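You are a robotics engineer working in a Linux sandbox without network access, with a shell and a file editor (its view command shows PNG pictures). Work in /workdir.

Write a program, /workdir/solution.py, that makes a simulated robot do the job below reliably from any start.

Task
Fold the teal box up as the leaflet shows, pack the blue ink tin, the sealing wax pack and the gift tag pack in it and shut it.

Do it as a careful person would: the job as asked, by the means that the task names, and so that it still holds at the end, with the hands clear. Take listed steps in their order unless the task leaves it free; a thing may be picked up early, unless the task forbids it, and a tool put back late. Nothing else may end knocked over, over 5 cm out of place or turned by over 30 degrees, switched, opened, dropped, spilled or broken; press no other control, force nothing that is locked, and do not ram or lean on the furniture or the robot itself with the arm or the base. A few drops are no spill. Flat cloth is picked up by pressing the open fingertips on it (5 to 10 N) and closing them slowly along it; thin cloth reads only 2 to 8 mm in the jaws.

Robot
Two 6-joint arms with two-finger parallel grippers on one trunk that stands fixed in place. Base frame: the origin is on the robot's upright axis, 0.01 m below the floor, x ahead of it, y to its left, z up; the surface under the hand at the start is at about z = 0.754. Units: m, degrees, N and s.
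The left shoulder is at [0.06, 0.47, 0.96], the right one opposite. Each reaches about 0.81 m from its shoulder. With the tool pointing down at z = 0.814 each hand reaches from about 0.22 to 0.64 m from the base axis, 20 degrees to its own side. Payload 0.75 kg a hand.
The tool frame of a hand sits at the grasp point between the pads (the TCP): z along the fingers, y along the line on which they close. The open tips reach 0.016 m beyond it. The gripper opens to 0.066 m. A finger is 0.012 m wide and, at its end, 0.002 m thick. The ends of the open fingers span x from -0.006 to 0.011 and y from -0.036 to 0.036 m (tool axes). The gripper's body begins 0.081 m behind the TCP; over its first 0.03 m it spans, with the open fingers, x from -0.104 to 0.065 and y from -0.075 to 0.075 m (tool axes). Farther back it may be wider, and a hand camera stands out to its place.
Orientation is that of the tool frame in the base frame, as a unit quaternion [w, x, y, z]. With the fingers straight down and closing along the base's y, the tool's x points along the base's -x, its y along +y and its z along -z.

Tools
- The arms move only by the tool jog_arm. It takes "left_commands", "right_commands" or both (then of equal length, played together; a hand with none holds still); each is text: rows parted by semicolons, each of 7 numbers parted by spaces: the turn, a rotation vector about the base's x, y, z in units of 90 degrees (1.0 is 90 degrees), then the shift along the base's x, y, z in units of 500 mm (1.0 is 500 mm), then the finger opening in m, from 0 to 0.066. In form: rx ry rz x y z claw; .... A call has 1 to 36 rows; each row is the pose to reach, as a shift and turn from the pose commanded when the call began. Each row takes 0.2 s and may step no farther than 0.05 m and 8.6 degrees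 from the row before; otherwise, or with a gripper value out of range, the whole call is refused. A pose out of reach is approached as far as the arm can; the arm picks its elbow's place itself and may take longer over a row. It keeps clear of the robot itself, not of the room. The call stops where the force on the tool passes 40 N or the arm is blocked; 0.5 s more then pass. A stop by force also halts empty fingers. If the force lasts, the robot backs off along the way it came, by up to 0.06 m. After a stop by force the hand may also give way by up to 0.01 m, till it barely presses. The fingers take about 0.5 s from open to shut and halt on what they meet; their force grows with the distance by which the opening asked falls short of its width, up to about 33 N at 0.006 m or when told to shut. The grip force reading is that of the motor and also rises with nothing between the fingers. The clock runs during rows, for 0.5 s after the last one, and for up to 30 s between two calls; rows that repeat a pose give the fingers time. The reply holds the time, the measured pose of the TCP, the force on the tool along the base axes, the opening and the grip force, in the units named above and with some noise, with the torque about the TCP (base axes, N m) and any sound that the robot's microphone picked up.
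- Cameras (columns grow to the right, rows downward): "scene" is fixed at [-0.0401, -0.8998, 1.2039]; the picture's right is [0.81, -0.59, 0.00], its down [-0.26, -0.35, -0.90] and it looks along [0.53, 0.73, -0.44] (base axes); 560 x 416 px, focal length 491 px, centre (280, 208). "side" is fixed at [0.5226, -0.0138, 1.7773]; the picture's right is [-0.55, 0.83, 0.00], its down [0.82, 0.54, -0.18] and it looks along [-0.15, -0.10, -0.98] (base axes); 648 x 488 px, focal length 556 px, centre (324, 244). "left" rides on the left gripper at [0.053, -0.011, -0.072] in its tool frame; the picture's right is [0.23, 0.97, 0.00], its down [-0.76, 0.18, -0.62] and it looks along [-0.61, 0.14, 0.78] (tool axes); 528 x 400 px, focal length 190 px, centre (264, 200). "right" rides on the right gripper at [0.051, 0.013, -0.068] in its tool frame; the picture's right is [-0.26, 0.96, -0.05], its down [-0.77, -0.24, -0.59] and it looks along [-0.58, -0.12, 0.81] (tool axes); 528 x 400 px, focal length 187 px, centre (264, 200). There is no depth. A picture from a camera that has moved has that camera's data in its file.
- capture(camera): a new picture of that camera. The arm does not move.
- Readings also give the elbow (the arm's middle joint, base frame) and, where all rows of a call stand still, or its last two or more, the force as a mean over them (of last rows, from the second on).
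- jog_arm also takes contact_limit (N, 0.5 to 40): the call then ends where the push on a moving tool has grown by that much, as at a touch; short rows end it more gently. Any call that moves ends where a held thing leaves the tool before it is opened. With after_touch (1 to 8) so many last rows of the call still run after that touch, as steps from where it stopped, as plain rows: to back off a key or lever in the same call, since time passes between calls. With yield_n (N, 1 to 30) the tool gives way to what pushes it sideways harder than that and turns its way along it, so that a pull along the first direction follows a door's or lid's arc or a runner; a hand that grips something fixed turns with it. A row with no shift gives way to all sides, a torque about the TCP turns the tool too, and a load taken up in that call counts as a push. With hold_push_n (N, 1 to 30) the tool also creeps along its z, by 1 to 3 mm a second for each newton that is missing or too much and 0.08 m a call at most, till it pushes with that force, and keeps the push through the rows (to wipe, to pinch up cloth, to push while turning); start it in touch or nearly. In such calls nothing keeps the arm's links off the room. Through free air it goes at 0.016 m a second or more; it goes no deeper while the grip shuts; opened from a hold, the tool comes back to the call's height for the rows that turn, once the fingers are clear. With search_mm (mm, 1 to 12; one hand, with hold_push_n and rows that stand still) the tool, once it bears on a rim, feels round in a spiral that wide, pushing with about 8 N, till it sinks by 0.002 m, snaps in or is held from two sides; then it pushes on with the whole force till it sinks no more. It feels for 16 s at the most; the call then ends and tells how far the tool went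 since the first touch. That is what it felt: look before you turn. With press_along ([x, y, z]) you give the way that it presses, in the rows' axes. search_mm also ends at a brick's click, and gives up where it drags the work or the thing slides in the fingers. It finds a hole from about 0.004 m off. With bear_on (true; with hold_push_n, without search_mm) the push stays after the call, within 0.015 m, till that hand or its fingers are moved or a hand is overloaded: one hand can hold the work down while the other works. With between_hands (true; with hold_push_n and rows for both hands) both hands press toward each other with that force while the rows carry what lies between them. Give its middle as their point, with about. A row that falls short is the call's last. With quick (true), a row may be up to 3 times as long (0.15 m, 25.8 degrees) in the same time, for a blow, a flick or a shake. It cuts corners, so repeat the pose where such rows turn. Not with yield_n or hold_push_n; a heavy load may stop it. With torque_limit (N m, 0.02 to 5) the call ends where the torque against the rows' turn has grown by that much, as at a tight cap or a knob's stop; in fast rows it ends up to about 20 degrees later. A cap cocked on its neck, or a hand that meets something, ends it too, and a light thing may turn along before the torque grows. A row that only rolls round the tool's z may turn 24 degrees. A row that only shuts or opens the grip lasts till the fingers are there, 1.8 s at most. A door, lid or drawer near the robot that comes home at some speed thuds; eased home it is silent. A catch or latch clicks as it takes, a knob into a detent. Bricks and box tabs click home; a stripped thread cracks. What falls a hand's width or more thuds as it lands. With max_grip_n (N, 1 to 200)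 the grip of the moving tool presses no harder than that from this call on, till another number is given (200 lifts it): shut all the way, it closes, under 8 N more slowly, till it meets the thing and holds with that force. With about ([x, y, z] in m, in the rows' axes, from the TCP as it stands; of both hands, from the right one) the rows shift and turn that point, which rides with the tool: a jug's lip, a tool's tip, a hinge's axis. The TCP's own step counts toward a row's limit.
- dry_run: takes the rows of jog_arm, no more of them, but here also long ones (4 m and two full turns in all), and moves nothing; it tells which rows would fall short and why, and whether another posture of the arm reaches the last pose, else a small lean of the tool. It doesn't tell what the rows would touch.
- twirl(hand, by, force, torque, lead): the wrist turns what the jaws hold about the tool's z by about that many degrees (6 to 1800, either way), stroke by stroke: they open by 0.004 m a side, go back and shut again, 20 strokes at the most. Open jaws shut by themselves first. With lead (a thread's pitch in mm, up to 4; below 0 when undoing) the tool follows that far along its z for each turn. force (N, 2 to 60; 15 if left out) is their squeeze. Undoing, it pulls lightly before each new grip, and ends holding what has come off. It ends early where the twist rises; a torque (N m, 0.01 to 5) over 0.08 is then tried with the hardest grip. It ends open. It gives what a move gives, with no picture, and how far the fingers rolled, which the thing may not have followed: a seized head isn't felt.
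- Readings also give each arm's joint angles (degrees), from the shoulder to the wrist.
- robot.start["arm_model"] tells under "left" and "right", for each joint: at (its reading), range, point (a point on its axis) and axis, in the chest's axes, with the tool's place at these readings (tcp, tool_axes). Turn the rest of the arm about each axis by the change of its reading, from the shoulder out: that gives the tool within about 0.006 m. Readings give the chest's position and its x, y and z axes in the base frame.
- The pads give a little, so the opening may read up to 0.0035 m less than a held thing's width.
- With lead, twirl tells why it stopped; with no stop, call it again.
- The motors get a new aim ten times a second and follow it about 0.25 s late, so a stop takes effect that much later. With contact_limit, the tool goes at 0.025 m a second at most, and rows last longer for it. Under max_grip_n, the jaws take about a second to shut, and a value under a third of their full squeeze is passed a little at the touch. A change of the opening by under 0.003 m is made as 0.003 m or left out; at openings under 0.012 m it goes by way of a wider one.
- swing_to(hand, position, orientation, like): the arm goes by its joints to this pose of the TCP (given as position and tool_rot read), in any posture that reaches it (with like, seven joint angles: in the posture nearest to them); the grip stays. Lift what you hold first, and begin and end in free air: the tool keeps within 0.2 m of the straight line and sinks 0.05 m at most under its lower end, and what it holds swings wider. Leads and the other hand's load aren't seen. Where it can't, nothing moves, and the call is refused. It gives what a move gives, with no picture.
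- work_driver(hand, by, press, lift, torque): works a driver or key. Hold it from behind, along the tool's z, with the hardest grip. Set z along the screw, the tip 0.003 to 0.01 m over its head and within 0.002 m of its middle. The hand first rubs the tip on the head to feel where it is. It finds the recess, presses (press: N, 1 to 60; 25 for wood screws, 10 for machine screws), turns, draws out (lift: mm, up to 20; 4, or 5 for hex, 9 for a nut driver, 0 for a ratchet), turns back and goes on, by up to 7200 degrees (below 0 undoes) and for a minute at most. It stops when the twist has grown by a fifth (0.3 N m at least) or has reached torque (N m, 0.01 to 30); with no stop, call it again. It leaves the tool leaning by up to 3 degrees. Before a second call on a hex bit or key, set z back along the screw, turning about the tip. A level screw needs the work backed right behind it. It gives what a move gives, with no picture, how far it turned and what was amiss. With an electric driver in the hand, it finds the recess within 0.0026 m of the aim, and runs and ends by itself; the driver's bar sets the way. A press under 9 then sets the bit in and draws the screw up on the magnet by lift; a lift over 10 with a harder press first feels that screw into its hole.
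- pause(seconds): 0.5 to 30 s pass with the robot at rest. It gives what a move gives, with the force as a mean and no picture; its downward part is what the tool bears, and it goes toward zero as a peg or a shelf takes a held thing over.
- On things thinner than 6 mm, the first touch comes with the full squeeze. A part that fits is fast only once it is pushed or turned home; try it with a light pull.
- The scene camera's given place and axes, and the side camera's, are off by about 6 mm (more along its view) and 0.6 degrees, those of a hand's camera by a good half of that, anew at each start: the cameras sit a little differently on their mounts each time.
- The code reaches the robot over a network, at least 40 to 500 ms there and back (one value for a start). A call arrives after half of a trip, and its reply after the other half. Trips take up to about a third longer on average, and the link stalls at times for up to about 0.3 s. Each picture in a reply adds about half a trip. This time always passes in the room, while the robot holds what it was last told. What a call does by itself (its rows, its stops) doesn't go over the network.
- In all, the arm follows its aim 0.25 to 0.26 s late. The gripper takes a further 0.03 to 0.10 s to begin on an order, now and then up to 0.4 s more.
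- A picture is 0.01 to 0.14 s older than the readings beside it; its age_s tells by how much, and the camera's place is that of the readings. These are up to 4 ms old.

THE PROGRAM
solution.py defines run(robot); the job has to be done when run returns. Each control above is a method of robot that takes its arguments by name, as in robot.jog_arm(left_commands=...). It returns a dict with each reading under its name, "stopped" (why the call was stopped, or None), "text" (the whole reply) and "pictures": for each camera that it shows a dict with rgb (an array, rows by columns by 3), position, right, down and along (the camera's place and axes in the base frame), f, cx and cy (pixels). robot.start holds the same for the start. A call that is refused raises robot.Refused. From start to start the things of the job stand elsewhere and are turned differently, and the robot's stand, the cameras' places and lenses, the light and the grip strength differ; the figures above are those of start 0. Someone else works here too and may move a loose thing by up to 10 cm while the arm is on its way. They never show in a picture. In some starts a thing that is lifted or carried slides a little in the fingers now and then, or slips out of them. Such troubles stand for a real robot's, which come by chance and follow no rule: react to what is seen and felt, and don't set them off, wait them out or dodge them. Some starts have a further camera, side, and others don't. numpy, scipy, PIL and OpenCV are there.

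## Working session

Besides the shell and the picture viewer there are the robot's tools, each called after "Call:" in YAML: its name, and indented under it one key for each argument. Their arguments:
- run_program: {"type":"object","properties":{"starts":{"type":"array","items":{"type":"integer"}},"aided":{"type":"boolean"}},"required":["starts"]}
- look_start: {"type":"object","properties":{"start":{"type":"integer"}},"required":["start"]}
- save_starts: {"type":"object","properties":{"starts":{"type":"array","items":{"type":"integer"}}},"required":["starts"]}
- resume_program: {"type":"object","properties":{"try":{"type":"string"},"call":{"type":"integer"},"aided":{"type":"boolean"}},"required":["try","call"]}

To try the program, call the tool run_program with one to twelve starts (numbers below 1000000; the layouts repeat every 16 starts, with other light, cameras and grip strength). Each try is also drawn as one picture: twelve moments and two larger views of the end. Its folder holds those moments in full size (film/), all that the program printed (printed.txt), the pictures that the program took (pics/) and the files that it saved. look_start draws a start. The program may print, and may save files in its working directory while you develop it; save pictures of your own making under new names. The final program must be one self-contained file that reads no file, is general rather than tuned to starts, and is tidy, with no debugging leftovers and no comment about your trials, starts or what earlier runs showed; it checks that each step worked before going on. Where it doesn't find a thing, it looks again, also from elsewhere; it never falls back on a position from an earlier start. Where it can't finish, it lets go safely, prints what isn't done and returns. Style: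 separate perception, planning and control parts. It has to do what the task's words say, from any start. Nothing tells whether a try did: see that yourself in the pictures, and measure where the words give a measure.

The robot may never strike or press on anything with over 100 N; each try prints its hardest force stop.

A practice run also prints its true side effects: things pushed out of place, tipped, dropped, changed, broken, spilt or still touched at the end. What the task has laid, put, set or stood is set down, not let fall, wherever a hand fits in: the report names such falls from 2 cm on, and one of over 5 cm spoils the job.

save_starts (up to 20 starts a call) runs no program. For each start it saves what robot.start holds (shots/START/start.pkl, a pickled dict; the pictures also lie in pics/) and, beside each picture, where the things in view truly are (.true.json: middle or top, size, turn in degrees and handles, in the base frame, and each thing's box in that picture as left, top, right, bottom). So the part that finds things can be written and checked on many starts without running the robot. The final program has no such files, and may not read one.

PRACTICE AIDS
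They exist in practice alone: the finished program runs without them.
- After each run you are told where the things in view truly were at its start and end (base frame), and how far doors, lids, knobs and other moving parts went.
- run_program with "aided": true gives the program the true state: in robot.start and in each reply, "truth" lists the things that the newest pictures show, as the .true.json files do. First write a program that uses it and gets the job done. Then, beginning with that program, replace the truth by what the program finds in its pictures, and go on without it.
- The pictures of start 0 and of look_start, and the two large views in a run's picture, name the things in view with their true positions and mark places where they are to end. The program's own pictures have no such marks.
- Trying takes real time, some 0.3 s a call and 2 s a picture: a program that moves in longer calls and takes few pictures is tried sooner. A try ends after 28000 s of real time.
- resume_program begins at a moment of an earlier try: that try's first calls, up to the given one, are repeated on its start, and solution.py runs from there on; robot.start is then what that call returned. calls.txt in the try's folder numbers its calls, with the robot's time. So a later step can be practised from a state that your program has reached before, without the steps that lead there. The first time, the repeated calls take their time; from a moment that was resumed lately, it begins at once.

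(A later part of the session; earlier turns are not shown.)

```bash
cd /workdir && cat src/b_hand.py src/e_plan.py; cat exp/dev.py
```

```text
# ======================================================================================
# The shape of a hand, in the tool frame
# ======================================================================================

OPEN = 0.066
TIP = shift(vec(3.6, 0, 16) * MM)     # the middle between the fingertips
FINGER_END = np.array([[(-1.3, 0.1, 16), (8.7, 0.2, 16), (8.4, 2, 16), (-1.3, 2, 16)],
                       [(-15.4, 4, -24), (19.5, 3.3, -24), (16.6, 19.3, -24), (-15, 19, -24)]]) * MM
FINGER_MIDDLE = np.array([FINGER_END[1], block((-28, 28), (4, 24), (-40, -40))[0] * MM])
FINGER_ROOT = block((-28, 28), (4, 24), (-72, -40)) * MM
HAND_BODY = Solid.of([block(*limits) * MM for limits in (
    ((-18, 18), (-73, 73), (-98, -72)),        # rail
    ((18, 62), (-24, 24), (-100, -68)),        # camera
    ((-110, -38), (-25, 25), (-140, -95)),     # bracket
    ((-38, 38), (-38, 38), (-235, -95)))], 0.02)
SHELF = Solid.of([block((-0.1, 0.165), (-0.7, 0.7), (0.765, 0.822))], 0.02)     # of the trunk


class Fingers:
    """Both fingers, or parts of them, at any opening."""

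    def __init__(self, prisms, step):
        self.shut = Solid.of([prism * (1, side, 1) for side in (1, -1) for prism in prisms], step)

    def at(self, width):
        shift = np.sign(self.shut.points) * EY * width / 2
        return Solid(self.shut.points + shift, self.shut.halves, self.shut.parts)


FINGERS = Fingers([FINGER_END, FINGER_MIDDLE, FINGER_ROOT], 0.015)
FINGER_ENDS = Fingers([FINGER_END], 0.002)


class HandPoints:
    """Points on the edges of a whole hand, or only on its corners."""

    def __init__(self, corners_only):
        solids = HAND_BODY, FINGERS.shut
        keep = ~np.vstack([solid.halves for solid in solids]).any(1) | (not corners_only)
        self.shut = np.vstack([solid.points for solid in solids])[keep] - TIP[:3, 3]
        self.spread = np.vstack([0 * HAND_BODY.points, np.sign(FINGERS.shut.points) * EY / 2])[keep]

    def at(self, mark):
        return apply(mark.tip, self.shut + np.asarray(mark.width)[..., None, None] * self.spread)


HAND_CORNERS, HAND_EDGES = HandPoints(True), HandPoints(False)


# ======================================================================================
# Planning: where the hands can go, and where the box has to be for that
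# ======================================================================================

DOWN = np.diag([-1.0, 1, -1])      # fingers down, closing along y
REACH = 0.598                      # from the shoulder to the wrist
TRUNK = vec(0.182, 0.836)          # a hand stays ahead of this x or above this z
STRAIGHT_WRIST = 9                 # degrees; with less bend the wrist can't follow a path
AMPLE = 0.025                      # more leeway than this is no better


def wrist_offset(arm, tip):
    return apply(arm.ideal_tool(tip), -arm.kin.HAND * EZ) - arm.kin.shoulder


def leeway(arm, mark, room, low_things=True):
    """How far (m) a waypoint is from the arm's limits, the robot's trunk and the room's things."""
    q, points = arm.loaded_joints(mark), HAND_CORNERS.at(mark)
    told = HAND_CORNERS.at(Mark(arm.kin.forward(q) @ TIP, mark.width))
    clear = [(told[..., ::2] - TRUNK).max(-1),
             (points[..., ::2] - TRUNK).max(-1) + 0.015,
             np.linalg.norm((points - arm.kin.shoulder)[..., :2], axis=-1) - 0.12,
             room.clearance(points, low_things),
             np.where(points[..., 2] < room.z + 0.01, room.to_edge[Grid.cells(points)], 1)]
    return np.min([np.min(clear, (0, -1)),
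                   REACH - np.linalg.norm(wrist_offset(arm, mark.tip), axis=-1),
                   0.004 * (np.minimum(q - arm.kin.low, arm.kin.high - q).min(-1) - 2),
                   0.002 * (q[..., 4] - STRAIGHT_WRIST)], 0)


class Plan:
    """One way to do a step: its script, and what speaks against it (as metres of leeway)."""

    def __init__(self, script, cost=0.0, limit=AMPLE):
        first = script[0]
        roll = first.arm.joints_for(first.marks[0].tip)[5] - first.arm.q[5]
        self.script, self.arm, self.cost = script, first.arm, cost + 1e-5 * abs(roll)
        self.limit = min(limit, self.between_hands() - 0.012)

    def between_hands(self):
        least, near = 1.0, {}
        for move in self.script:
            near.pop(move.arm, None)
            for other, mark in product(near.values(), move.marks):
                least = min(least, cdist(HAND_EDGES.at(other), HAND_EDGES.at(mark)).min())
            if move.marks:
                near[move.arm] = move.marks[-1]
        return least

    def tightest(self, room, displacement):
        """The least leeway with the box displaced so, and the arm and waypoint that have it."""
        found = []
        for arm in {move.arm for move in self.script}:
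            marks = [mark for move in self.script if move.arm is arm for mark in move.marks]
            values = leeway(arm, stacked(marks).moved(displacement), room)
            found.append((values.min(), arm, marks[values.argmin()]))
        return min(found, key=lambda entry: entry[0])


def stacked(marks):
    return Mark(np.array([mark.tip for mark in marks]), np.array([mark.width for mark in marks]),
                np.array([[mark.press] for mark in marks]))


STAY = np.eye(4)[None], vec(AMPLE), vec(0)


def displacements(box, room):
    """Where the box could be slid to: the transforms, its leeway there, and their cost."""
    x, y, yaw = np.mgrid[0.25:0.5:0.005, -0.38:0.08:0.02, -20:31:5].reshape(3, -1)
    moves = level_pose(x, y, room.z, yaw) @ inverse(box.frame)
    outline = box.points[SHEET.lower_cut[::3]]
    points = apply(moves, outline)
    corners = apply(moves @ box.frame, np.c_[PANELS["floor"].outline, np.zeros(4)] * MM)
    halfway = room.clearance((points + outline) / 2).min(1) - min(0, room.clearance(outline).min())
    limit = np.min([2 * room.clearance(points).min(1) - 0.006,
                    np.where(halfway < 0, halfway, 1),
                    points[..., 0].min(1) - 0.15,
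                    room.to_edge[Grid.cells(points)].min(1) + 0.06,
                    room.to_edge[Grid.cells(corners)].min(1) - 0.015], 0)
    cost = 0.008 + 0.03 * np.linalg.norm(points - outline, axis=-1).mean(1)
    return [np.concatenate([stay, new[limit > 0]]) for stay, new in zip(STAY, (moves, limit, cost))]


def choose(plans, room, options=STAY):
    """The best pair of a plan and a displacement of the box, and its leeway.

    Each pair has an upper bound on its leeway. The most promising one is checked in full; if it
    falls short, its tightest waypoint lowers that plan's bounds for all displacements.
    """
    moves, limit, cost = options
    bound = np.minimum.outer([plan.limit for plan in plans], limit)
    cost = np.add.outer([plan.cost for plan in plans], cost)
    while True:
        worth = np.interp(bound, (-1, 0, 0.01, AMPLE), (-5, 0, 0.01, 0.016)) - cost
        p, m = np.unravel_index(worth.argmax(), worth.shape)
        least, arm, mark = plans[p].tightest(room, moves[m])
        if least > bound[p, m] - 1e-6:
            return plans[p], moves[m], bound[p, m]
        bound[p] = np.minimum(bound[p], leeway(arm, mark.moved(moves), room))
        bound[p, m] = least


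def within_reach(arm, tip):
    """The pose, drawn toward the shoulder if it is too far."""
    wrist = wrist_offset(arm, tip)
    excess = np.hypot(*wrist[:2]) - np.sqrt(max((REACH - 0.002) ** 2 - wrist[2] ** 2, 0))
    return shift(-max(excess, 0) * unit(wrist * (1, 1, 0))) @ tip


def route(arm, goal, tops):
    """Waypoints to a goal: straight by the joints, but lifted over what stands in the way."""
    load = arm.load.points if arm.load else np.zeros((0, 3))
    first, last = arm.joints_for(arm.goal.tip), arm.joints_for(goal.tip)
    count = int(np.max(np.abs(last - first) / (15, 15, 20, 30, 30, 30))) + 1
    tips = arm.true_tool(np.linspace(first, last, 6 * count + 1)) @ TIP
    points = np.concatenate([HAND_EDGES.at(Mark(tips)), apply(tips, load)], 1)
    lacks = (cv2.dilate(tops, disc(4))[Grid.cells(points)] + 0.01 - points[..., 2]).max(1)
    lifts = np.array([lacks[max(6 * k - 5, 0):6 * k + 6].max() for k in range(count + 1)])
    lifts = np.minimum(np.maximum.accumulate(lifts), np.maximum.accumulate(lifts[::-1])[::-1])
    marks = [Mark(within_reach(arm, shift(max(lift, 0) * EZ) @ tip), goal.width)
             for lift, tip in zip(lifts, tips[::6])]
    return [marks[0].opened(arm.goal.width)] * int(lifts[0] > 0) + marks[1:] + [goal]


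def leaning(arm, target, lean):
    """The turn that leans a hand at this place toward its shoulder."""
    return turn(unit(np.cross(EZ, arm.kin.shoulder - target)), lean)


def gaze(axes, target, height):
    """The pose with these axes whose camera, that much higher, has the target in clear view."""
    ray = axes @ vec(-0.25, 0, 1)
    return pose(axes, target + ray * height / ray[2]) @ shift(vec(-0.052, 0, 0.07)) @ TIP


def survey_poses(arm, frame):
    """Views of the blank and its surroundings in very different postures of the arm."""
    # target (mm in the box frame), roll, lean, lean to the side, height of the camera
    table = {"right": [(0, 0, 50, 0, 0, 300), (110, -80, 50, 15, -15, 300),
                       (70, -400, 10, 10, 0, 320), (0, -200, -50, 0, 0, 200),
                       (60, -240, -140, 0, 0, 180), (80, 40, -80, 0, 15, 180),
                       (-50, 60, 0, -15, 0, 180), (0, -20, 140, 35, 0, 200),
                       (-50, -230, 120, 0, 10, 180), (70, -110, 80, 25, -25, 190)],
             "left": [(0, 100, 70, 15, 0, 300), (120, 230, 50, 15, -15, 300),
                      (40, 380, 30, 5, 0, 340), (0, 150, -25, 0, 0, 240),
                      (0, 110, -25, 35, 0, 180), (-50, 130, -110, 10, 0, 190),
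                      (40, 90, -110, 35, 10, 190), (0, 140, 150, 15, 0, 200),
                      (-40, 150, 65, 0, 15, 180), (50, 80, 65, 35, -15, 180)]}
    for x, y, roll, lean, sideways, height in table[arm.name]:
        target = apply(frame, vec(x, y, 0) * MM)
        axes = (turn(EZ, bearing(target - arm.kin.shoulder)) @ turn(EY, -lean)
                @ turn(EX, arm.side * sideways) @ turn(EZ, arm.side * roll) @ DOWN)
        tip = within_reach(arm, gaze(axes, target, height * MM))
        tip[0, 3] = max(tip[0, 3], 0.25)
        yield Mark(tip)


def viewpoints(arms, room, frame, height, spread):
    """An arm, and two poses that show it a frame's origin from either side along its x."""
    target, best = frame[:3, 3], []
    for arm, lean, roll in product(arms, range(0, 41, 8), (90, -90, 55, -55, 125, -125)):
        axes = leaning(arm, target, lean) @ turn(EZ, bearing(frame[:3, 0]) + roll) @ DOWN
        tips = [gaze(axes, target + s * spread * frame[:3, 0], height) for s in (1, -1)]
        tips.sort(key=lambda tip: gap(tip, arm.goal.tip)[0])
        worth = (min(0.01, leeway(arm, Mark(np.array(tips)), room).min()) - 1e-4 * lean
                 - 1e-5 * abs(arm.joints_for(tips[0])[5] - arm.q[5]) - 0.001 * (abs(roll) != 90))
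        best.append((worth, arm, [Mark(within_reach(arm, tip)) for tip in tips]))
    return max(best, key=lambda entry: entry[0])[1:]


# ---- development harness (not part of the final program)
import pickle, os, time, glob, traceback
np.set_printoptions(precision=1,suppress=True,linewidth=200)
import builtins
def print(*a,**k):
    with open('log.txt','a') as f: builtins.print(*a,file=f,**k)
class Rec:
    def __init__(self, robot):
        self._r=robot; self.start=robot.start; self.Refused=robot.Refused; self.n=self.bad=0; self.truth={}
        self._f=open('log.pkl','wb'); self._dump('start',{},robot.start); self.last=robot.start
    def _dump(self,name,kw,r):
        self.now={t['name'].replace('teal box ','').replace('left','far').replace('right','near').replace('lid wing','wing'):t for t in r.get('truth') or []}; self.truth.update(self.now)
        q=dict(r); q['pictures']={k:{a:b for a,b in v.items() if a!='rgb' or name=='start'} for k,v in r.get('pictures',{}).items()}
        pickle.dump((self.n,name,kw,q,None),self._f); self._f.flush()
    def note(self,kind,data): pickle.dump((self.n,kind,{},{},data),self._f); self._f.flush()
    def __getattr__(self,name):
        f=getattr(self._r,name)
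        def g(**kw):
            self.n+=1
            try: r=f(**kw)
            except self.Refused as e: print(self.n,'REFUSED',name,str(e)[:200]); raise
            self._dump(name,kw,r); self.last=r; self.bad+='out of reach' in r['text']
            if self.bad==6: self.bad+=1; raise RuntimeError('too many out of reach')
            for l in r['text'].split('\n'):
                if any(k in l for k in ('stopped','out of reach','heard')): print('   !',self.n,l.replace('approached as far as the arm can','').split(';')[0].split('(the readings')[0][:150],flush=True)
            return r
        return g
REF={'teal box':('centre',0,0),'back wall':('pivot',0,-81.6),'front wall':('pivot',0,81.6),'far side':('pivot',94,0),'near side':('pivot',-94,0),'inside':('top',0,-1.8)}
def short(n): return ''.join(w[0] for w in n.split()).upper() if ' ' in n and 'wing' not in n else n[0]+'wing' if 'wing' in n else n
def true_frame(T,z):
    pts=[(complex(*r[1:])/1000,complex(*T[n][r[0]][:2])) for n,r in REF.items() if n in T]
    if len(pts)<2: return None
    a,b=np.array(pts).T
    ang=np.angle(np.sum((b-b.mean())*np.conj(a-a.mean()))+(0.004*np.exp(1j*np.radians(T['teal box']['yaw']+180)) if 'teal box' in T else 0)); o=b.mean()-a.mean()*np.exp(1j*ang)
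    return pose(rot(EZ*ang),[o.real,o.imag,z])
_track=track; _choose=choose; J=None; VERBOSE=set(); SNAP=set(); STOP_AFTER=None
def track(views,box,unsure,**kw):
    new,met=_track(views,box,unsure,**kw); r=J.robot; r.note('track',(len(views),box.frame,box.angles,unsure,new.frame,new.angles,met))
    B=true_frame(r.now,box.frame[2,3]); d=inverse(box.frame)@new.frame; s='  %d met %.2f moved %.0f %.0f %.0f'%(r.n,met,*(d[:2,3]*1000),bearing(d[:2,0]))
    if B is not None: e=inverse(B)@new.frame; s+=' err %.0f %.0f %.1f'%(*(e[:2,3]*1000),bearing(e[:2,0]))
    for n,a in new.angles.items():
        t=r.truth.get(n,{}).get('now',np.nan)
        if n in unsure[0] or (abs(a-t)>7 and n in r.now): s+=' %s %.0f/%.0f'%(short(n),a,t)
    print(s,flush=True); return new,met
_measure=measure_pack
def measure_pack(views,rough,**kw):
    new,met=_measure(views,rough,**kw); r=J.robot; r.note('measure',(len(views),rough.name,rough.frame,rough.size,new.frame,new.size,met)); d=inverse(rough.frame)@new.frame; t=r.now.get(rough.name)
    s='  %d pack met %.2f moved %.0f %.0f %.0f size %s'%(r.n,met,*(d[:2,3]*1000),bearing(d[:2,0]),(new.size*1000).round())
    if t: s+=' err %s %.0f'%((-apply(inverse(new.frame),np.array(t['centre']))*1000+new.size[2]*500*EZ).round(),(bearing(new.frame[:2,0])-t.get('yaw',0)+90)%180-90)+(' tilt %s'%t['tilt'] if t.get('tilt') else '')
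    d=inverse(J.box.frame@PACKS[rough.name].slot)@new.frame
    if np.abs(d[:3,3]).max()<.03: s+=' slot %.0f %.0f %.0f'%(*(d[:2,3]*1000),(bearing(d[:2,0])+90)%180-90)
    print(s,flush=True); return new,met
def choose(plans,room,options=STAY):
    p,m,l=_choose(plans,room,options); F=m@J.box.frame
    print(' [%s%d %.0f%s]'%(p.arm.name[0],plans.index(p),l*1000,'' if np.allclose(m,np.eye(4)) else ' -> %.0f %.0f %.0f'%(*(F[:2,3]*1000),bearing(F[:2,0]))),end=''); return p,m,l
_run=Hands.run; shown={}
def say(label,arm=None):
    r=J.robot; s=''
    for n,t in r.now.items():
        if 'now' in t and abs(shown.get(n,0)-t['now'])>1.2: shown[n]=t['now']; s+=' %s=%.0f'%(short(n),t['now'])
    B=true_frame(r.now,J.box.frame[2,3])
    if B is not None: d=inverse(J.box.frame)@B; s+=' | box %.0f %.0f %.0f'%(*(d[:2,3]*1000),bearing(d[:2,0]))+(' tilt %s'%r.now['teal box']['tilt'] if r.now.get('teal box',{}).get('tilt') else '')
    if arm: R=J.box.frame[:3,:3].T; s+=' | %s e %.0f %.0f %.0f w%.0f g%.0f F %.0f %.0f %.0f'%(arm.name[0],*(R@(arm.tip-arm.goal.tip)[:3,3]*1000),arm.opening*1000,r.last.get(arm.name+'_grasp_force',0),*(R@arm.force))
    print('    ',r.n,label,s,flush=True)
def _vrun(self,move):
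    _run(self,move)
    if any(v in J.label for v in SNAP): J.robot.capture(camera='scene')
    if any(v in J.label for v in VERBOSE): say('',move.arm)
Hands.run=_vrun
def plain(o,skip): return {k:((v.tip,v.width,v.press) if isinstance(v,Mark) else v) for k,v in o.__dict__.items() if k not in skip}
def key(r): return '%.1f_%.3f'%(r['t'],r['left_position'][0]+r['right_position'][1])
def checkpoint(k):
    r=J.hands.take(J.robot.pause(seconds=0.5))
    pickle.dump(dict(k=k,n=J.robot.n,arms=[plain(a,('kin',)) for a in J.hands.arms],eyes=[plain(e,('arm',)) for e in J.eyes.values()],box=(J.box.frame,J.box.angles),room=J.room.__dict__,
        packs={n:p and (p.frame,p.size) for n,p in J.packs.items()}),open('state_%s.pkl'%key(r),'wb')); print('MARK call',J.robot.n,'t',r['t'],flush=True)
def run(robot):
    global J
    robot=Rec(robot); k=0
    if robot.start.get('t',0)>0:
        st=pickle.load(open(sorted(glob.glob('/workdir/runs/*/state_%s.pkl'%key(robot.start)))[-1],'rb')); k=st['k']; robot.n=st['n']
        z=pickle.load(open('/workdir/shots/0/start.pkl','rb')); robot.start={'arm_model':z['arm_model'],**robot.start,'pictures':z['pictures']}
        J=Job(robot)
        for a,d,e in zip(J.hands.arms,st['arms'],st['eyes']): a.__dict__.update(d); a.goal=Mark(*a.goal); J.eyes[a].__dict__.update(e)
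        J.box=Box(*st['box']); J.room=Room.__new__(Room); J.room.__dict__.update(st['room']); J.packs={n:p and Pack(n,*p) for n,p in st['packs'].items()}
    else: J=Job(robot)
    try:
        for k,(J.label,step) in list(enumerate(J.steps()))[k:]:
            print('==',J.label,end=': '); step()
            if k==0: print('z %.4f'%J.room.z,[(n[:4],p and (p.frame[:2,3]*1000).round()) for n,p in J.packs.items()])
            checkpoint(k+1)
            if STOP_AFTER and STOP_AFTER in J.label: break
    except Exception as e: print('\nFAILED',traceback.format_exc()[-700:] if not isinstance(e,Unfinished) else e)
    J.let_go(); builtins.print(J.label,'|',open('log.txt').read()[-120:])
```

```bash
cd /workdir && cat src/f_strokes.py; ./mk a; wc solution.py
```

```text
# ======================================================================================
# Planning: the strokes that fold the box (millimetres)
# ======================================================================================

SIDES = {"far": 1, "near": -1}


def stance(box, place, yaw, lean=0.0, width=0.0, press=0.0, sideways=0.0):
    """Fingertips at a place in the box frame. The hand leans to the front, and to the far side."""
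    axes = turn(EX, -lean) @ turn(EY, sideways) @ turn(EZ, yaw) @ DOWN
    return Mark(box.frame @ pose(axes, vec(*place) * MM), width * MM, press)


def on_panel(box, name, x, y, z=CARD / 2):
    """Where a point of the flat blank now is, in the box frame."""
    return apply(inverse(box.frame) @ box.place[name], vec(x, y, z) * MM) / MM


class Hold:
    """A hand's way in to holding the card, and the same way out."""

    def __init__(self, arm, *marks):
        self.mark = marks[-1]
        self.approach, self.take = Travel(arm, marks[0]), Move(arm, *marks[1:], speed=BRISK)
        self.release = Move(arm, *marks[-2::-1], speed=BRISK)
        self.begin, self.end = [self.approach, self.take], [self.release, Travel(arm)]


def pin(box, arm, x, y, yaw, lean, width=50, press=20):
    """Both fingertips bear down on flat card."""
    down = stance(box, (x, y, CARD + 5 * abs(np.sin(np.radians(lean)))), yaw, lean, width)
    return Hold(arm, down.raised(0.07), down.raised(0.004), down, down.pressed(press))


def wall_grip(box, arm, side, y, yaw, lean=0):
    """The fingers hold a side wall by its faces."""
    around = stance(box, on_panel(box, side + " side", 126 * SIDES[side], y), yaw, lean, 30)
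    return Hold(arm, around.raised(0.045), around, around.opened(0))


def slides(box, hands, displacement):
    """Ways to move the box over the table: by a raised side wall, else under the fingertips."""
    moved = box.moved(displacement @ box.frame)

    def carried(cost, hold, arm, *how):
        here, there = hold(box, arm, *how), hold(moved, arm, *how)
        way = [here.mark.toward(there.mark, k / 6) for k in range(1, 7)]
        return Plan([*here.begin, Move(arm, *way), there.release], cost)

    for arm, yaw, lean in product(hands.arms, (90, -90), (0, 30)):
        for side in SIDES:
            if box.angles[side + " side"] > 70:
                yield carried(1e-4 * lean, wall_grip, arm, side, 0, yaw, lean * arm.side)
        yield carried(0.022 + 1e-4 * lean, pin, arm, 0, -30, yaw, lean * arm.side, 66, 6)


class Fold:
    """One hand's strokes at a crease whose parent panel lies on the table.

    The inner fingertip pins the parent, `inset` from the crease. The hand tilts inward about it,
    and the outer finger carries the panel round. The card springs back by about half, so each
    stroke starts with the inner fingertip farther in and goes farther round.
    """

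    PRESS = 20.0
    MAX_TILT = 48.0

    def __init__(self, box, name, arm, along, flipped):
        self.frame = box.crease(name) @ shift(along * MM * EY)
        self.depth, self.angle, self.arm = PANELS[name].depth, box.angles[name], arm
        self.roll = turn(EZ, 180 * flipped)

    def mark(self, inset, tilt, width, press=PRESS, lift=0.0, squeeze=0.0):
        axes = turn(EY, -tilt) @ turn(EZ, 90) @ DOWN
        height = CARD / 2 + lift + 2 * np.sin(np.radians(max(tilt, 0)))
        middle = vec(-inset, 0, height) - axes[:, 1] * width / 2
        return Mark(self.frame @ pose(axes @ self.roll, middle * MM), (width - squeeze) * MM, press)

    def outer_face(self, inset, angle, radius):
        """A point of the panel's outer face, as seen from the inner fingertip."""
        return polar(radius, angle) + polar(CARD / 2, angle - 90) + vec(inset, -CARD / 2)

    def span(self, inset):
        return self.outer_face(inset, self.angle, self.depth)[0]

    def carry_edge(self, inset, last, tilt=0.0):
        """(tilt, width) pairs that keep the panel's edge on one spot of the outer finger."""
        spot = self.outer_face(inset, self.angle, self.depth) @ polar(1, tilt + 90)
        for angle in np.linspace(self.angle, last, int((last - self.angle) / 7) + 2):
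            edge = self.outer_face(inset, angle, self.depth)
            tilt = bearing(edge) - np.degrees(np.arcsin(min(1, spot / np.linalg.norm(edge))))
            tilt = min(tilt, self.MAX_TILT)
            yield tilt, edge @ polar(1, tilt) - 0.09 * edge @ polar(1, tilt + 90)

    def carry_face(self, inset, last):
        """(tilt, width) pairs that keep the outer fingertip on one spot of the panel's face."""
        for angle in np.linspace(85, last, 8):
            spot = self.outer_face(inset, angle, 0.63 * self.depth) - vec(0, 1)
            yield bearing(spot), np.linalg.norm(spot)

    def stroke(self, last):
        if self.angle < 20:
            return self.pinch()
        return self.by_edge(min(last, 120, self.angle + 75)) if self.angle < 55 else self.by_face(last)

    def pinch(self):
        """The flat panel is lifted by friction: its cut edge is squeezed while the hand tilts."""
        inset = min(14, 63 - self.depth)
        span = self.span(inset)
        tilt = -np.degrees(2.9 / span)
        arc = list(self.carry_edge(inset, self.angle + 52, tilt))
        up = [self.mark(inset, t, w - min(t / 8, 4), 26 - t / 6, squeeze=9) for t, w in arc[2:]]
        back = [self.mark(inset, arc[-1][0], arc[-1][1] + 6, 10),
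                self.mark(inset, arc[-1][0] - 20, 66, 10)]
        return [*self.enter(inset, tilt, min(66, span + 5)),
                Move(self.arm, self.mark(inset, tilt, span, squeeze=8),
                     self.mark(inset, tilt + 4, span, 26, squeeze=8), speed=(0.004, 0.55), grip=6),
                Move(self.arm, self.mark(inset, tilt + 6, span, 26, squeeze=12), speed=SLOW, grip=14),
                Move(self.arm, *up, speed=(0.01, 4), grip=14), self.leave(inset, back)]

    def by_edge(self, last):
        inset = min(24, 63 - self.span(0))
        path = [self.mark(inset, *pair) for pair in self.carry_edge(inset, last)]
        return [*self.enter(inset, 0, min(66, self.span(inset) + 6)),
                Move(self.arm, *path, speed=BRISK), self.leave(inset, path[:3:-1])]

    def by_face(self, last):
        inset = min(self.depth - 4, 68 - self.span(0))
        path = [self.mark(inset, *pair)
                for pair in ((15, min(66, inset + 24)), *self.carry_face(inset, last))]
        return [*self.enter(inset, 0, 66), Move(self.arm, *path, speed=BRISK, hold=10),
                self.leave(inset, path[::-1])]

    def enter(self, inset, tilt, width):
        top = self.depth * np.sin(np.radians(min(self.angle, 90))) + 12
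        first = min(inset, width - self.span(0) - 4)
        return [Travel(self.arm, self.mark(first, tilt, width, 0, top)),
                Move(self.arm, self.mark(first, tilt, width, 0, max(top - 20, 4)),
                     self.mark((first + inset) / 2, tilt, width, 0, 2),
                     self.mark(inset, tilt, width, 0), self.mark(inset, tilt, width))]

    def leave(self, inset, back):
        return Move(self.arm, *back, self.mark(inset, 0, 66, 5), self.mark(inset, 0, 66, 0),
                    self.mark(inset, 0, 66, 0, 8), self.mark(15, 0, 66, 0, self.depth + 12),
                    speed=BRISK)


def folds(box, hands, name, last):
    places = (0, 25, -25, 52, -52) if name.endswith("side") else (0, 22, -22)
    for arm, along, flipped in product(hands.arms, places, (0, 1)):
        yield Plan(Fold(box, name, arm, along, flipped).stroke(last), 1e-4 * abs(along))


def ear_twists(box, hands, name):
    """One hand pins the blank; the other takes an ear by its faces and turns it far in."""
    side, end, _ = name.split()
    s, (e, last, hold) = SIDES[side], {"front": (1, 142, 15), "back": (-1, 155, 8)}[end]
    wall, first = side + " side", box.angles[name]
    places = {angle: on_panel(box.folded({name: angle, wall: 86}), name, 124 * s, 114 * e)
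              for angle in np.linspace(first, last, 19)}
    for arm, yaw in product(hands.arms, (90, -90)):
        around = stance(box, on_panel(box, name, 124 * s, 114 * e), yaw + s * e * first, width=30)
        grip = Hold(arm, around.raised(0.045), around, around.opened(0))
        arc = {angle: stance(box, place, yaw + s * e * angle) for angle, place in places.items()}
        back = [mark for angle, mark in arc.items() if angle > 88][::-1]
        free = back[-1].opened(0.025)
        helper = hands.other(arm)
        for x, pin_yaw, lean in product((0, -50 * s), (90, -90), (30, 42)):
            held = pin(box, helper, x, 172 * helper.side, pin_yaw, lean * helper.side)
            yield Plan([grip.approach, *held.begin, grip.take,
                        Move(arm, *arc.values(), speed=(0.01, 9), hold=hold),
                        Move(arm, *back, free, free.raised(0.045), speed=(0.012, 9)), *held.end],
                       4e-5 * abs(x) + 1e-4 * lean)


def rocks(box, hands):
    """The front panels are pinned and the rest is tipped up, which breaks the crease between."""
    hinge = box.frame @ shift(PANELS["front wall"].crease[:3, 3])
    for side, yaw, x, pin_yaw, lean in product(SIDES, (90, -90), (0, 30), (90, -90), (28, 42)):
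        grip = wall_grip(box, hands.right, side, -25, yaw)
        held = pin(box, hands.left, -x * SIDES[side], 112, pin_yaw, lean, press=18)
        arc = [Mark(pose(turn(hinge[:3, 0], -angle / 2) @ grip.mark.tip[:3, :3],
                         (hinge @ pose(turn(EX, -angle)) @ inverse(hinge) @ grip.mark.tip)[:3, 3]), 0)
               for angle in np.linspace(0, 54, 7)]
        yield Plan([grip.approach, *held.begin, grip.take, Move(hands.right, *arc, hold=6),
                    Move(hands.right, *arc[:2:-1]), *held.end, Move(hands.right, *arc[2::-1]),
                    grip.release], 0.006 * (side == "far") + 1e-4 * (x + lean))


class FrontRoll:
    """The left hand raises the front wall, rolls its upper panels over and holds them together.

    The right hand pins the floor at first; then it bears on the wall's top to drive the tabs home.
    """

    HINGE = PANELS["front wall"].crease[1:3, 3] / MM
    LEAN = 43

    def __init__(self, box, hands, yaw, sideways):
        self.box, self.hands, self.yaw, self.sideways = box, hands, yaw, sideways

    def spot(self, wall, roll, along):
        """(y, z) on the inner wall's outer face, given the front wall's angle and the roll."""
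        return (self.HINGE + polar(PANELS["front wall"].depth, wall)
                + polar(PANELS["wall top"].depth, wall + min(roll, 80))
                + polar(along, wall + roll) + polar(CARD / 2, wall + roll - 90))

    def middle(self, place, lean, width):
        return stance(self.box, (-50, *place), self.yaw, lean, width,
                      sideways=self.sideways * (1 - lean / self.LEAN))

    def inner_tip(self, place, lean, width):
        return self.middle(place + polar(width / 2, -lean), lean, width)

    def astride(self, wall, roll, slack=0):
        """The inner fingertip near the inner wall's edge, the outer one outside the front wall."""
        inner, outward = self.spot(wall, roll, 42), polar(1, wall - 90)
        lean = np.clip(135 - 0.55 * (wall + roll), 4, self.LEAN)
        across = ((self.HINGE - inner) @ outward + CARD / 2) / (polar(1, -lean) @ outward)
        return self.inner_tip(inner - polar(slack / 2, -lean), lean,
                              min(66, across + slack + max(0, 95 - roll)))

    def rolled(self, roll):
        wall = np.interp(roll, (0, 50, 95, 128, 152), (94, 93, 80, 82, 88))
        return self.astride(wall, roll).pressed(4 * np.sin(np.radians(roll)))

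    def lift(self, wall, roll):
        """The way in, till the front wall nearly stands."""
        if roll > 20:
            around = self.astride(wall, roll, 18)
            return [Mark(around.tip @ shift(-0.04 * EZ)), around,
                    *[self.astride(angle, roll - 12) for angle in np.linspace(wall, 84, 5)]]
        walls = np.linspace(min(wall, 60), 68, 6)
        under = [self.spot(angle, 0, 47) - polar(21, 68) + (2, 0) for angle in walls]
        return [*[self.inner_tip(under[0] + away, 35, 4) for away in ((35, 55), (15, 3))],
                *[self.inner_tip(place, min(self.LEAN, 35 + (angle - wall) / 2), 4)
                  for angle, place in zip(walls, under)],
                self.inner_tip(self.spot(72, 0, 39), self.LEAN, 66)]

    def script(self, sideways):
        (left, right), angles = self.hands.arms, self.box.angles
        roll = angles["wall top"] + angles["inner wall"]
        held = pin(self.box, right, 0, -15, -90, -28, 10, 22)
        first, *lift = self.lift(angles["front wall"], roll)
        bend = map(self.rolled, np.linspace(roll, max(roll + 10, 100), 11))
        low = self.middle((78.2, 14), 2, 0)
        ready, over, top = (stance(self.box, (66, y, z), -90, sideways=sideways)
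                            for y, z in ((0, 90), (76, 80), (76, 58)))
        return [Travel(left, first), *held.begin, Move(left, *lift), Move(left, *bend),
                held.release, Move(right, ready, speed=FAST),
                *[Move(left, self.rolled(angle - 7), self.rolled(angle))
                  for angle in (114, 128, 141, 152) if angle > roll + 10],
                Move(left, low.opened(0.01), low), Move(left, low.opened(0.014)),
                Move(left, low.pressed(4)),
                Move(right, over, speed=BRISK), Move(right, top, top.pressed(25)),
                *[Move(left, low.pressed(13), grip=grip) for grip in (13, 9, 6)],
                Move(left, low.opened(0.025), hold=3), Move(right, top, over, ready, speed=BRISK),
                Move(left, low.opened(0.06), low.opened(0.06).raised(0.07), speed=BRISK)]


def front_rolls(box, hands):
    for yaw, left, right in product((0, 180), (0, -12, -24), (8, 22, 30)):
        yield Plan(FrontRoll(box, hands, yaw, left).script(right), 2e-4 * (right - left))


def steady(box, arm, side):
    """A hand that leans out of the lid's way holds a side wall down."""
    marks = [stance(box, (94.5 * SIDES[side], y, z), -90, 42, 22)
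             for y, z in ((130, 78), (68, 66), (45, 32))]
    return Hold(arm, *marks, marks[-1].opened(0), marks[-1].opened(0).pressed(8))


def back_raisings(box, hands):
    """The right hand takes the lid by its flap and swings it up, and the back wall with it."""
    def mark(wall, lid, yaw, width=0, out=0):
        raised = box.folded({"back wall": wall, "lid": lid})
        lean = box.angles["lid flap"] - 90 + 0.85 * wall
        return stance(box, on_panel(raised, "lid flap", 0, -310 - out), yaw, lean, width)

    first, lid = box.angles["back wall"], box.angles["lid"]
    for side, yaw in product(SIDES, (0, 180)):
        held = steady(box, hands.left, side)
        grip = Hold(hands.right, mark(first, lid, yaw, 30, 45), mark(first, lid, yaw, 30),
                    mark(first, lid, yaw))
        up = [mark(wall, min(10, (wall - first) / 2), yaw) for wall in np.linspace(first, 90, 10)]
        down = [mark(wall, (wall - 45) / 5, yaw) for wall in (80, 68, 56, 45)]
        yield Plan([grip.approach, *held.begin, grip.take,
                    Move(hands.right, *up, speed=(0.015, 5), hold=12),
                    Move(hands.right, *down, mark(45, 0, yaw, 30), mark(45, 0, yaw, 30, 45),
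                         speed=(0.015, 5)), *held.end])


def lid_push(box, along, wall, lid, off=2):
    """Both fingertips on the outside of the lid, or farther along on its flap."""
    raised = box.folded({"back wall": wall, "lid": lid})
    place = on_panel(raised, "lid" if along < 153 else "lid flap", 0, -135.2 - along, -off)
    return stance(box, place, -90, 0.3 * max(wall + lid - 90, 0) - 50, 56)


def tucks(box, hands, last):
    """The right hand pushes the lid over, and the left one tucks its flap in; each backs the other.

    The lower finger bends the flap to the last angle while the upper one keeps the lid down.
    """
    def tuck(yaw, lid, flap, lean, away=(0, 0)):
        raised = box.folded({"back wall": 90, "lid": lid, "lid flap": flap})
        lower = on_panel(raised, "lid flap", 0, -317, 0)[1:] + away
        return stance(box, (0, *(lower - polar(17.5, -lean))), yaw, lean, 35)

    def backing(arm, *places):
        return [stance(box, (0, y, z), -90, 45 * arm.side, 56) for y, z in places]

    (left, right), (wall, lid, flap) = hands.arms, map(box.angles.get, BACK)
    push, upright = partial(lid_push, box, 166 if lid < 15 else 125), min(50, 2 * lid)
    swing = [push(*angles) for angles in (*np.linspace((wall, lid), (90, upright), 7),
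                                          *np.linspace((91, upright), (91, 60), 7))]
    before = Hold(left, *backing(left, (150, 85), (105, 44), (87, 44)))
    for finger in (partial(tuck, yaw) for yaw in (0, 180)):
        bend = [finger(*angles, 45) for angles in np.linspace((64, flap + 10), (69, last), 7)]
        yield Plan([Travel(right, push(wall, lid, 45).raised(0.05)), *before.begin,
                    Move(right, push(wall, lid, 30), *swing, speed=BRISK), before.release,
                    Travel(left, finger(55, flap, 60, (60, 0))),
                    Move(left, *[finger(lid, flap + 5, 60) for lid in (55, 59, 63)]),
                    Move(right, push(91, 50), *backing(right, (-50, 135), (-115, 75)), speed=BRISK),
                    Move(right, *backing(right, (-110, 42), (-81, 42))),
                    Move(left, *bend[:4]), Move(left, *bend[4:]), Move(left, finger(78.5, last, 45)),
                    Move(left, finger(78.5, last, 45, (6, 1)), finger(78.5, last, 45, (80, 45))),
                    Move(right, *backing(right, (-125, 42), (-210, 110)), speed=BRISK), Travel(left)])


def lid_presses(box, hands):
    """One fingertip presses the lid down until the other one lands on the front wall."""
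    for arm, yaw, sideways in product(hands.arms, (0, 180), (0, -20)):
        flush = stance(box, (0, 62, 56), yaw, 0, 31, sideways=sideways)
        yield Plan([Travel(arm, flush.raised(0.06)), Move(arm, flush, flush.pressed(9), hold=12),
                    Move(arm, flush, flush.raised(0.06))], 2e-4 * abs(sideways))
 1967 10621 93595 solution.py
```

Call:
resume_program:
  try: "057_start7"
  call: 554
  aided: true

```text
start 7: the program ran to its end; ended at 1327 s after 74 calls; force stops 0; side effects: none; picture: runs/066_start7/film.png
truly, at the start (base frame, m): teal box middle [0.454, -0.204, 0.75], turned 173.0 degrees; blue ink tin middle [0.536, 0.052, 0.762], turned -168.0 degrees; teal box inside top [0.453, -0.205, 0.752], turned 173.0 degrees; sealing wax pack middle [0.526, 0.165, 0.763], turned 176.0 degrees; gift tag pack middle [0.509, 0.238, 0.762], turned -3.0 degrees; teal box right side middle [0.334, -0.189, 0.75], turned to 0.0 degrees (shut 90.0, open 0.0); teal box right front ear middle [0.347, -0.082, 0.75], turned to -0.0 degrees (shut 90.0, open 0.0); picking tray middle [0.518, 0.139, 0.755], turned 6.0 degrees; teal box right back ear middle [0.321, -0.295, 0.75], turned to 0.0 degrees (shut 90.0, open 0.0); teal box inner wall middle [0.474, -0.037, 0.75], turned to -0.0 degrees (shut 90.0, open 0.0); teal box front wall middle [0.467, -0.096, 0.75], turned to -0.0 degrees (shut 90.0, open 0.0); teal box wall top middle [0.471, -0.066, 0.75], turned to -0.0 degrees (shut 90.0, open 0.0); teal box back wall middle [0.44, -0.311, 0.75], turned to -0.0 degrees (shut 90.0, open 0.0); teal box right lid wing middle [0.318, -0.403, 0.75], turned to 0.0 degrees (shut 90.0, open 0.0); teal box left side middle [0.573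, -0.219, 0.75], turned to 0.0 degrees (shut 90.0, open 0.0); teal box left front ear middle [0.587, -0.112, 0.75], turned to -0.0 degrees (shut 90.0, open 0.0)
truly, at the end (base frame, m): teal box middle [0.407, -0.066, 0.75], turned 159.0 degrees; blue ink tin middle [0.381, -0.038, 0.761], turned 68.0 degrees; teal box inside top [0.406, -0.067, 0.752], turned 159.0 degrees; sealing wax pack middle [0.526, 0.166, 0.763], turned 176.0 degrees; gift tag pack middle [0.51, 0.239, 0.762], turned -3.0 degrees; teal box lid flap middle [0.318, -0.291, 0.905], turned to 42.6 degrees (shut 90.0, open 0.0); teal box lid middle [0.341, -0.234, 0.834], turned to -0.1 degrees (shut 90.0, open 0.0); teal box left lid wing middle [0.426, -0.256, 0.852], turned to 94.8 degrees (shut 90.0, open 0.0); teal box right lid wing middle [0.262, -0.192, 0.852], turned to 93.7 degrees (shut 90.0, open 0.0); teal box back wall middle [0.369, -0.161, 0.768], turned to 40.2 degrees (shut 90.0, open 0.0); teal box left back ear middle [0.438, -0.162, 0.777], turned to 89.8 degrees (shut 90.0, open 0.0); teal box right back ear middle [0.318, -0.115, 0.777], turned to 90.2 degrees (shut 90.0, open 0.0); picking tray middle [0.519, 0.14, 0.755], turned 6.0 degrees; teal box left side middle [0.494, -0.1, 0.777], turned to 89.5 degrees (shut 90.0, open 0.0); teal box right side middle [0.319, -0.032, 0.777], turned to 89.5 degrees (shut 90.0, open 0.0); teal box right front ear middle [0.375, 0.031, 0.777], turned to 89.6 degrees (shut 90.0, open 0.0)
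truly, parts that move: teal box right side turns from 90 (shut) to 0 (open) degrees: 0 at the start, 0 to 89.5 on the way, 89.5 at the end; teal box right front ear turns from 90 (shut) to 0 (open) degrees: -0 at the start, -0 to 89.6 on the way, 89.6 at the end; teal box right back ear turns from 90 (shut) to 0 (open) degrees: 0 at the start, 0 to 90.2 on the way, 90.2 at the end; teal box inner wall turns from 90 (shut) to 0 (open) degrees: -0 at the start, -0 to 90 on the way, 90 at the end; teal box front wall turns from 90 (shut) to 0 (open) degrees: -0 at the start, -0 to 89.5 on the way, 89.5 at the end; teal box wall top turns from 90 (shut) to 0 (open) degrees: -0 at the start, -0 to 89.2 on the way, 89.2 at the end; teal box back wall turns from 90 (shut) to 0 (open) degrees: -0 at the start, -0 to 41.6 on the way, 40.2 at the end; teal box right lid wing turns from 90 (shut) to 0 (open) degrees: 0 at the start, 0 to 93.7 on the way, 93.7 at the end
pack the sealing wax pack |  moved 4 -6 -1 err 0 -1 -0.0
  626 met 0.78 moved 3 -5 -1 err -0 -0 0.2
 [l22 -20]
FAILED the hands have no room for it
```

```bash
cd /workdir && ./last 7 | cut -c1-170
```

```text
#### runs/066_start7
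== pack the blue ink tin:   559 pack met 0.85 moved 0 1 -2 size [67. 43. 18.] err [-2.  2. -2.] 1
 [l13 25 -> 415 -100 0] [r13 25]     563   NS=90 NFE=90 NBE=90 IW=90 WT=89 FW=90 BW=42 nwing=94 FBE=90 FS=90 | box -2 -2 -0 | r e -1 -1 -2 w2 g0 F -0 -1 6
     565   | box 9 35 -15 tilt 1 | r e 1 -1 0 w2 g0 F -5 -5 1
     567   | box 9 34 -15 | r e -0 1 -1 w30 g0 F 1 -0 -4
  572 met 0.76 moved 1 -3 -0 err -0 -0 0.4
 [l13 24]  574 pack met 0.37 moved -1 -0 -0 size [67. 43. 18.] err [-3.  1. -2.] 1
  578 pack met 0.93 moved 1 -2 7 size [65. 45. 18.] err [-0.  2. -2.] 0
 [l27 25]  581 pack met 0.67 moved -2 1 0 size [65. 45. 18.] err [-2.  3. -2.] 1
     583   LF=43 | box 0 0 -0 | l e 1 -1 1 w59 g0 F -4 6 2
     586   | box 0 0 -0 | l e 2 -1 1 w46 g0 F -1 4 2
     588   | box 0 0 -0 | l e -1 1 -2 w46 g0 F 9 -11 -5
  591 pack met 0.55 moved 0 0 -0 size [65. 45. 18.] err [ 0.  0. -1.] 0 tilt 13
  591 met 0.62 moved -0 1 -0 err -1 1 0.3
     594   | box 1 -1 -0 | l e -0 1 -0 w47 g0 F 1 -1 3
     596   | box 1 -1 -0 | l e 0 -0 -1 w52 g0 F 3 -2 2
     598   | box 1 -1 -0 | l e 1 0 -0 w52 g0 F -0 -0 -4
  603 pack met 0.89 moved -0 1 -1 size [68. 46. 18.] err [ 2.  0. -1.] -0 slot 0 -1 -1
MARK call 604 t 1281.5
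== pack the sealing wax pack:   609 pack met 0.92 moved -2 -1 -4 size [96. 28. 19.] err [-2.  2.  1.] 0
 [l22 -18 -> 405 -60 -20] [r13 21]     613   fwing=95 | box -1 -1 -0 | r e -2 1 -0 w2 g0 F -1 -1 3
     615   BW=40 | box -9 36 -21 | r e 1 -2 -0 w2 g0 F -4 -9 2
     617   | box -9 36 -21 | r e -1 1 -0 w30 g0 F 1 0 -3
  622 met 0.52 moved 4 -6 -1 err 0 -1 -0.0
  626 met 0.78 moved 3 -5 -1 err -0 -0 0.2
 [l22 -20]
FAILED the hands have no room for it
```

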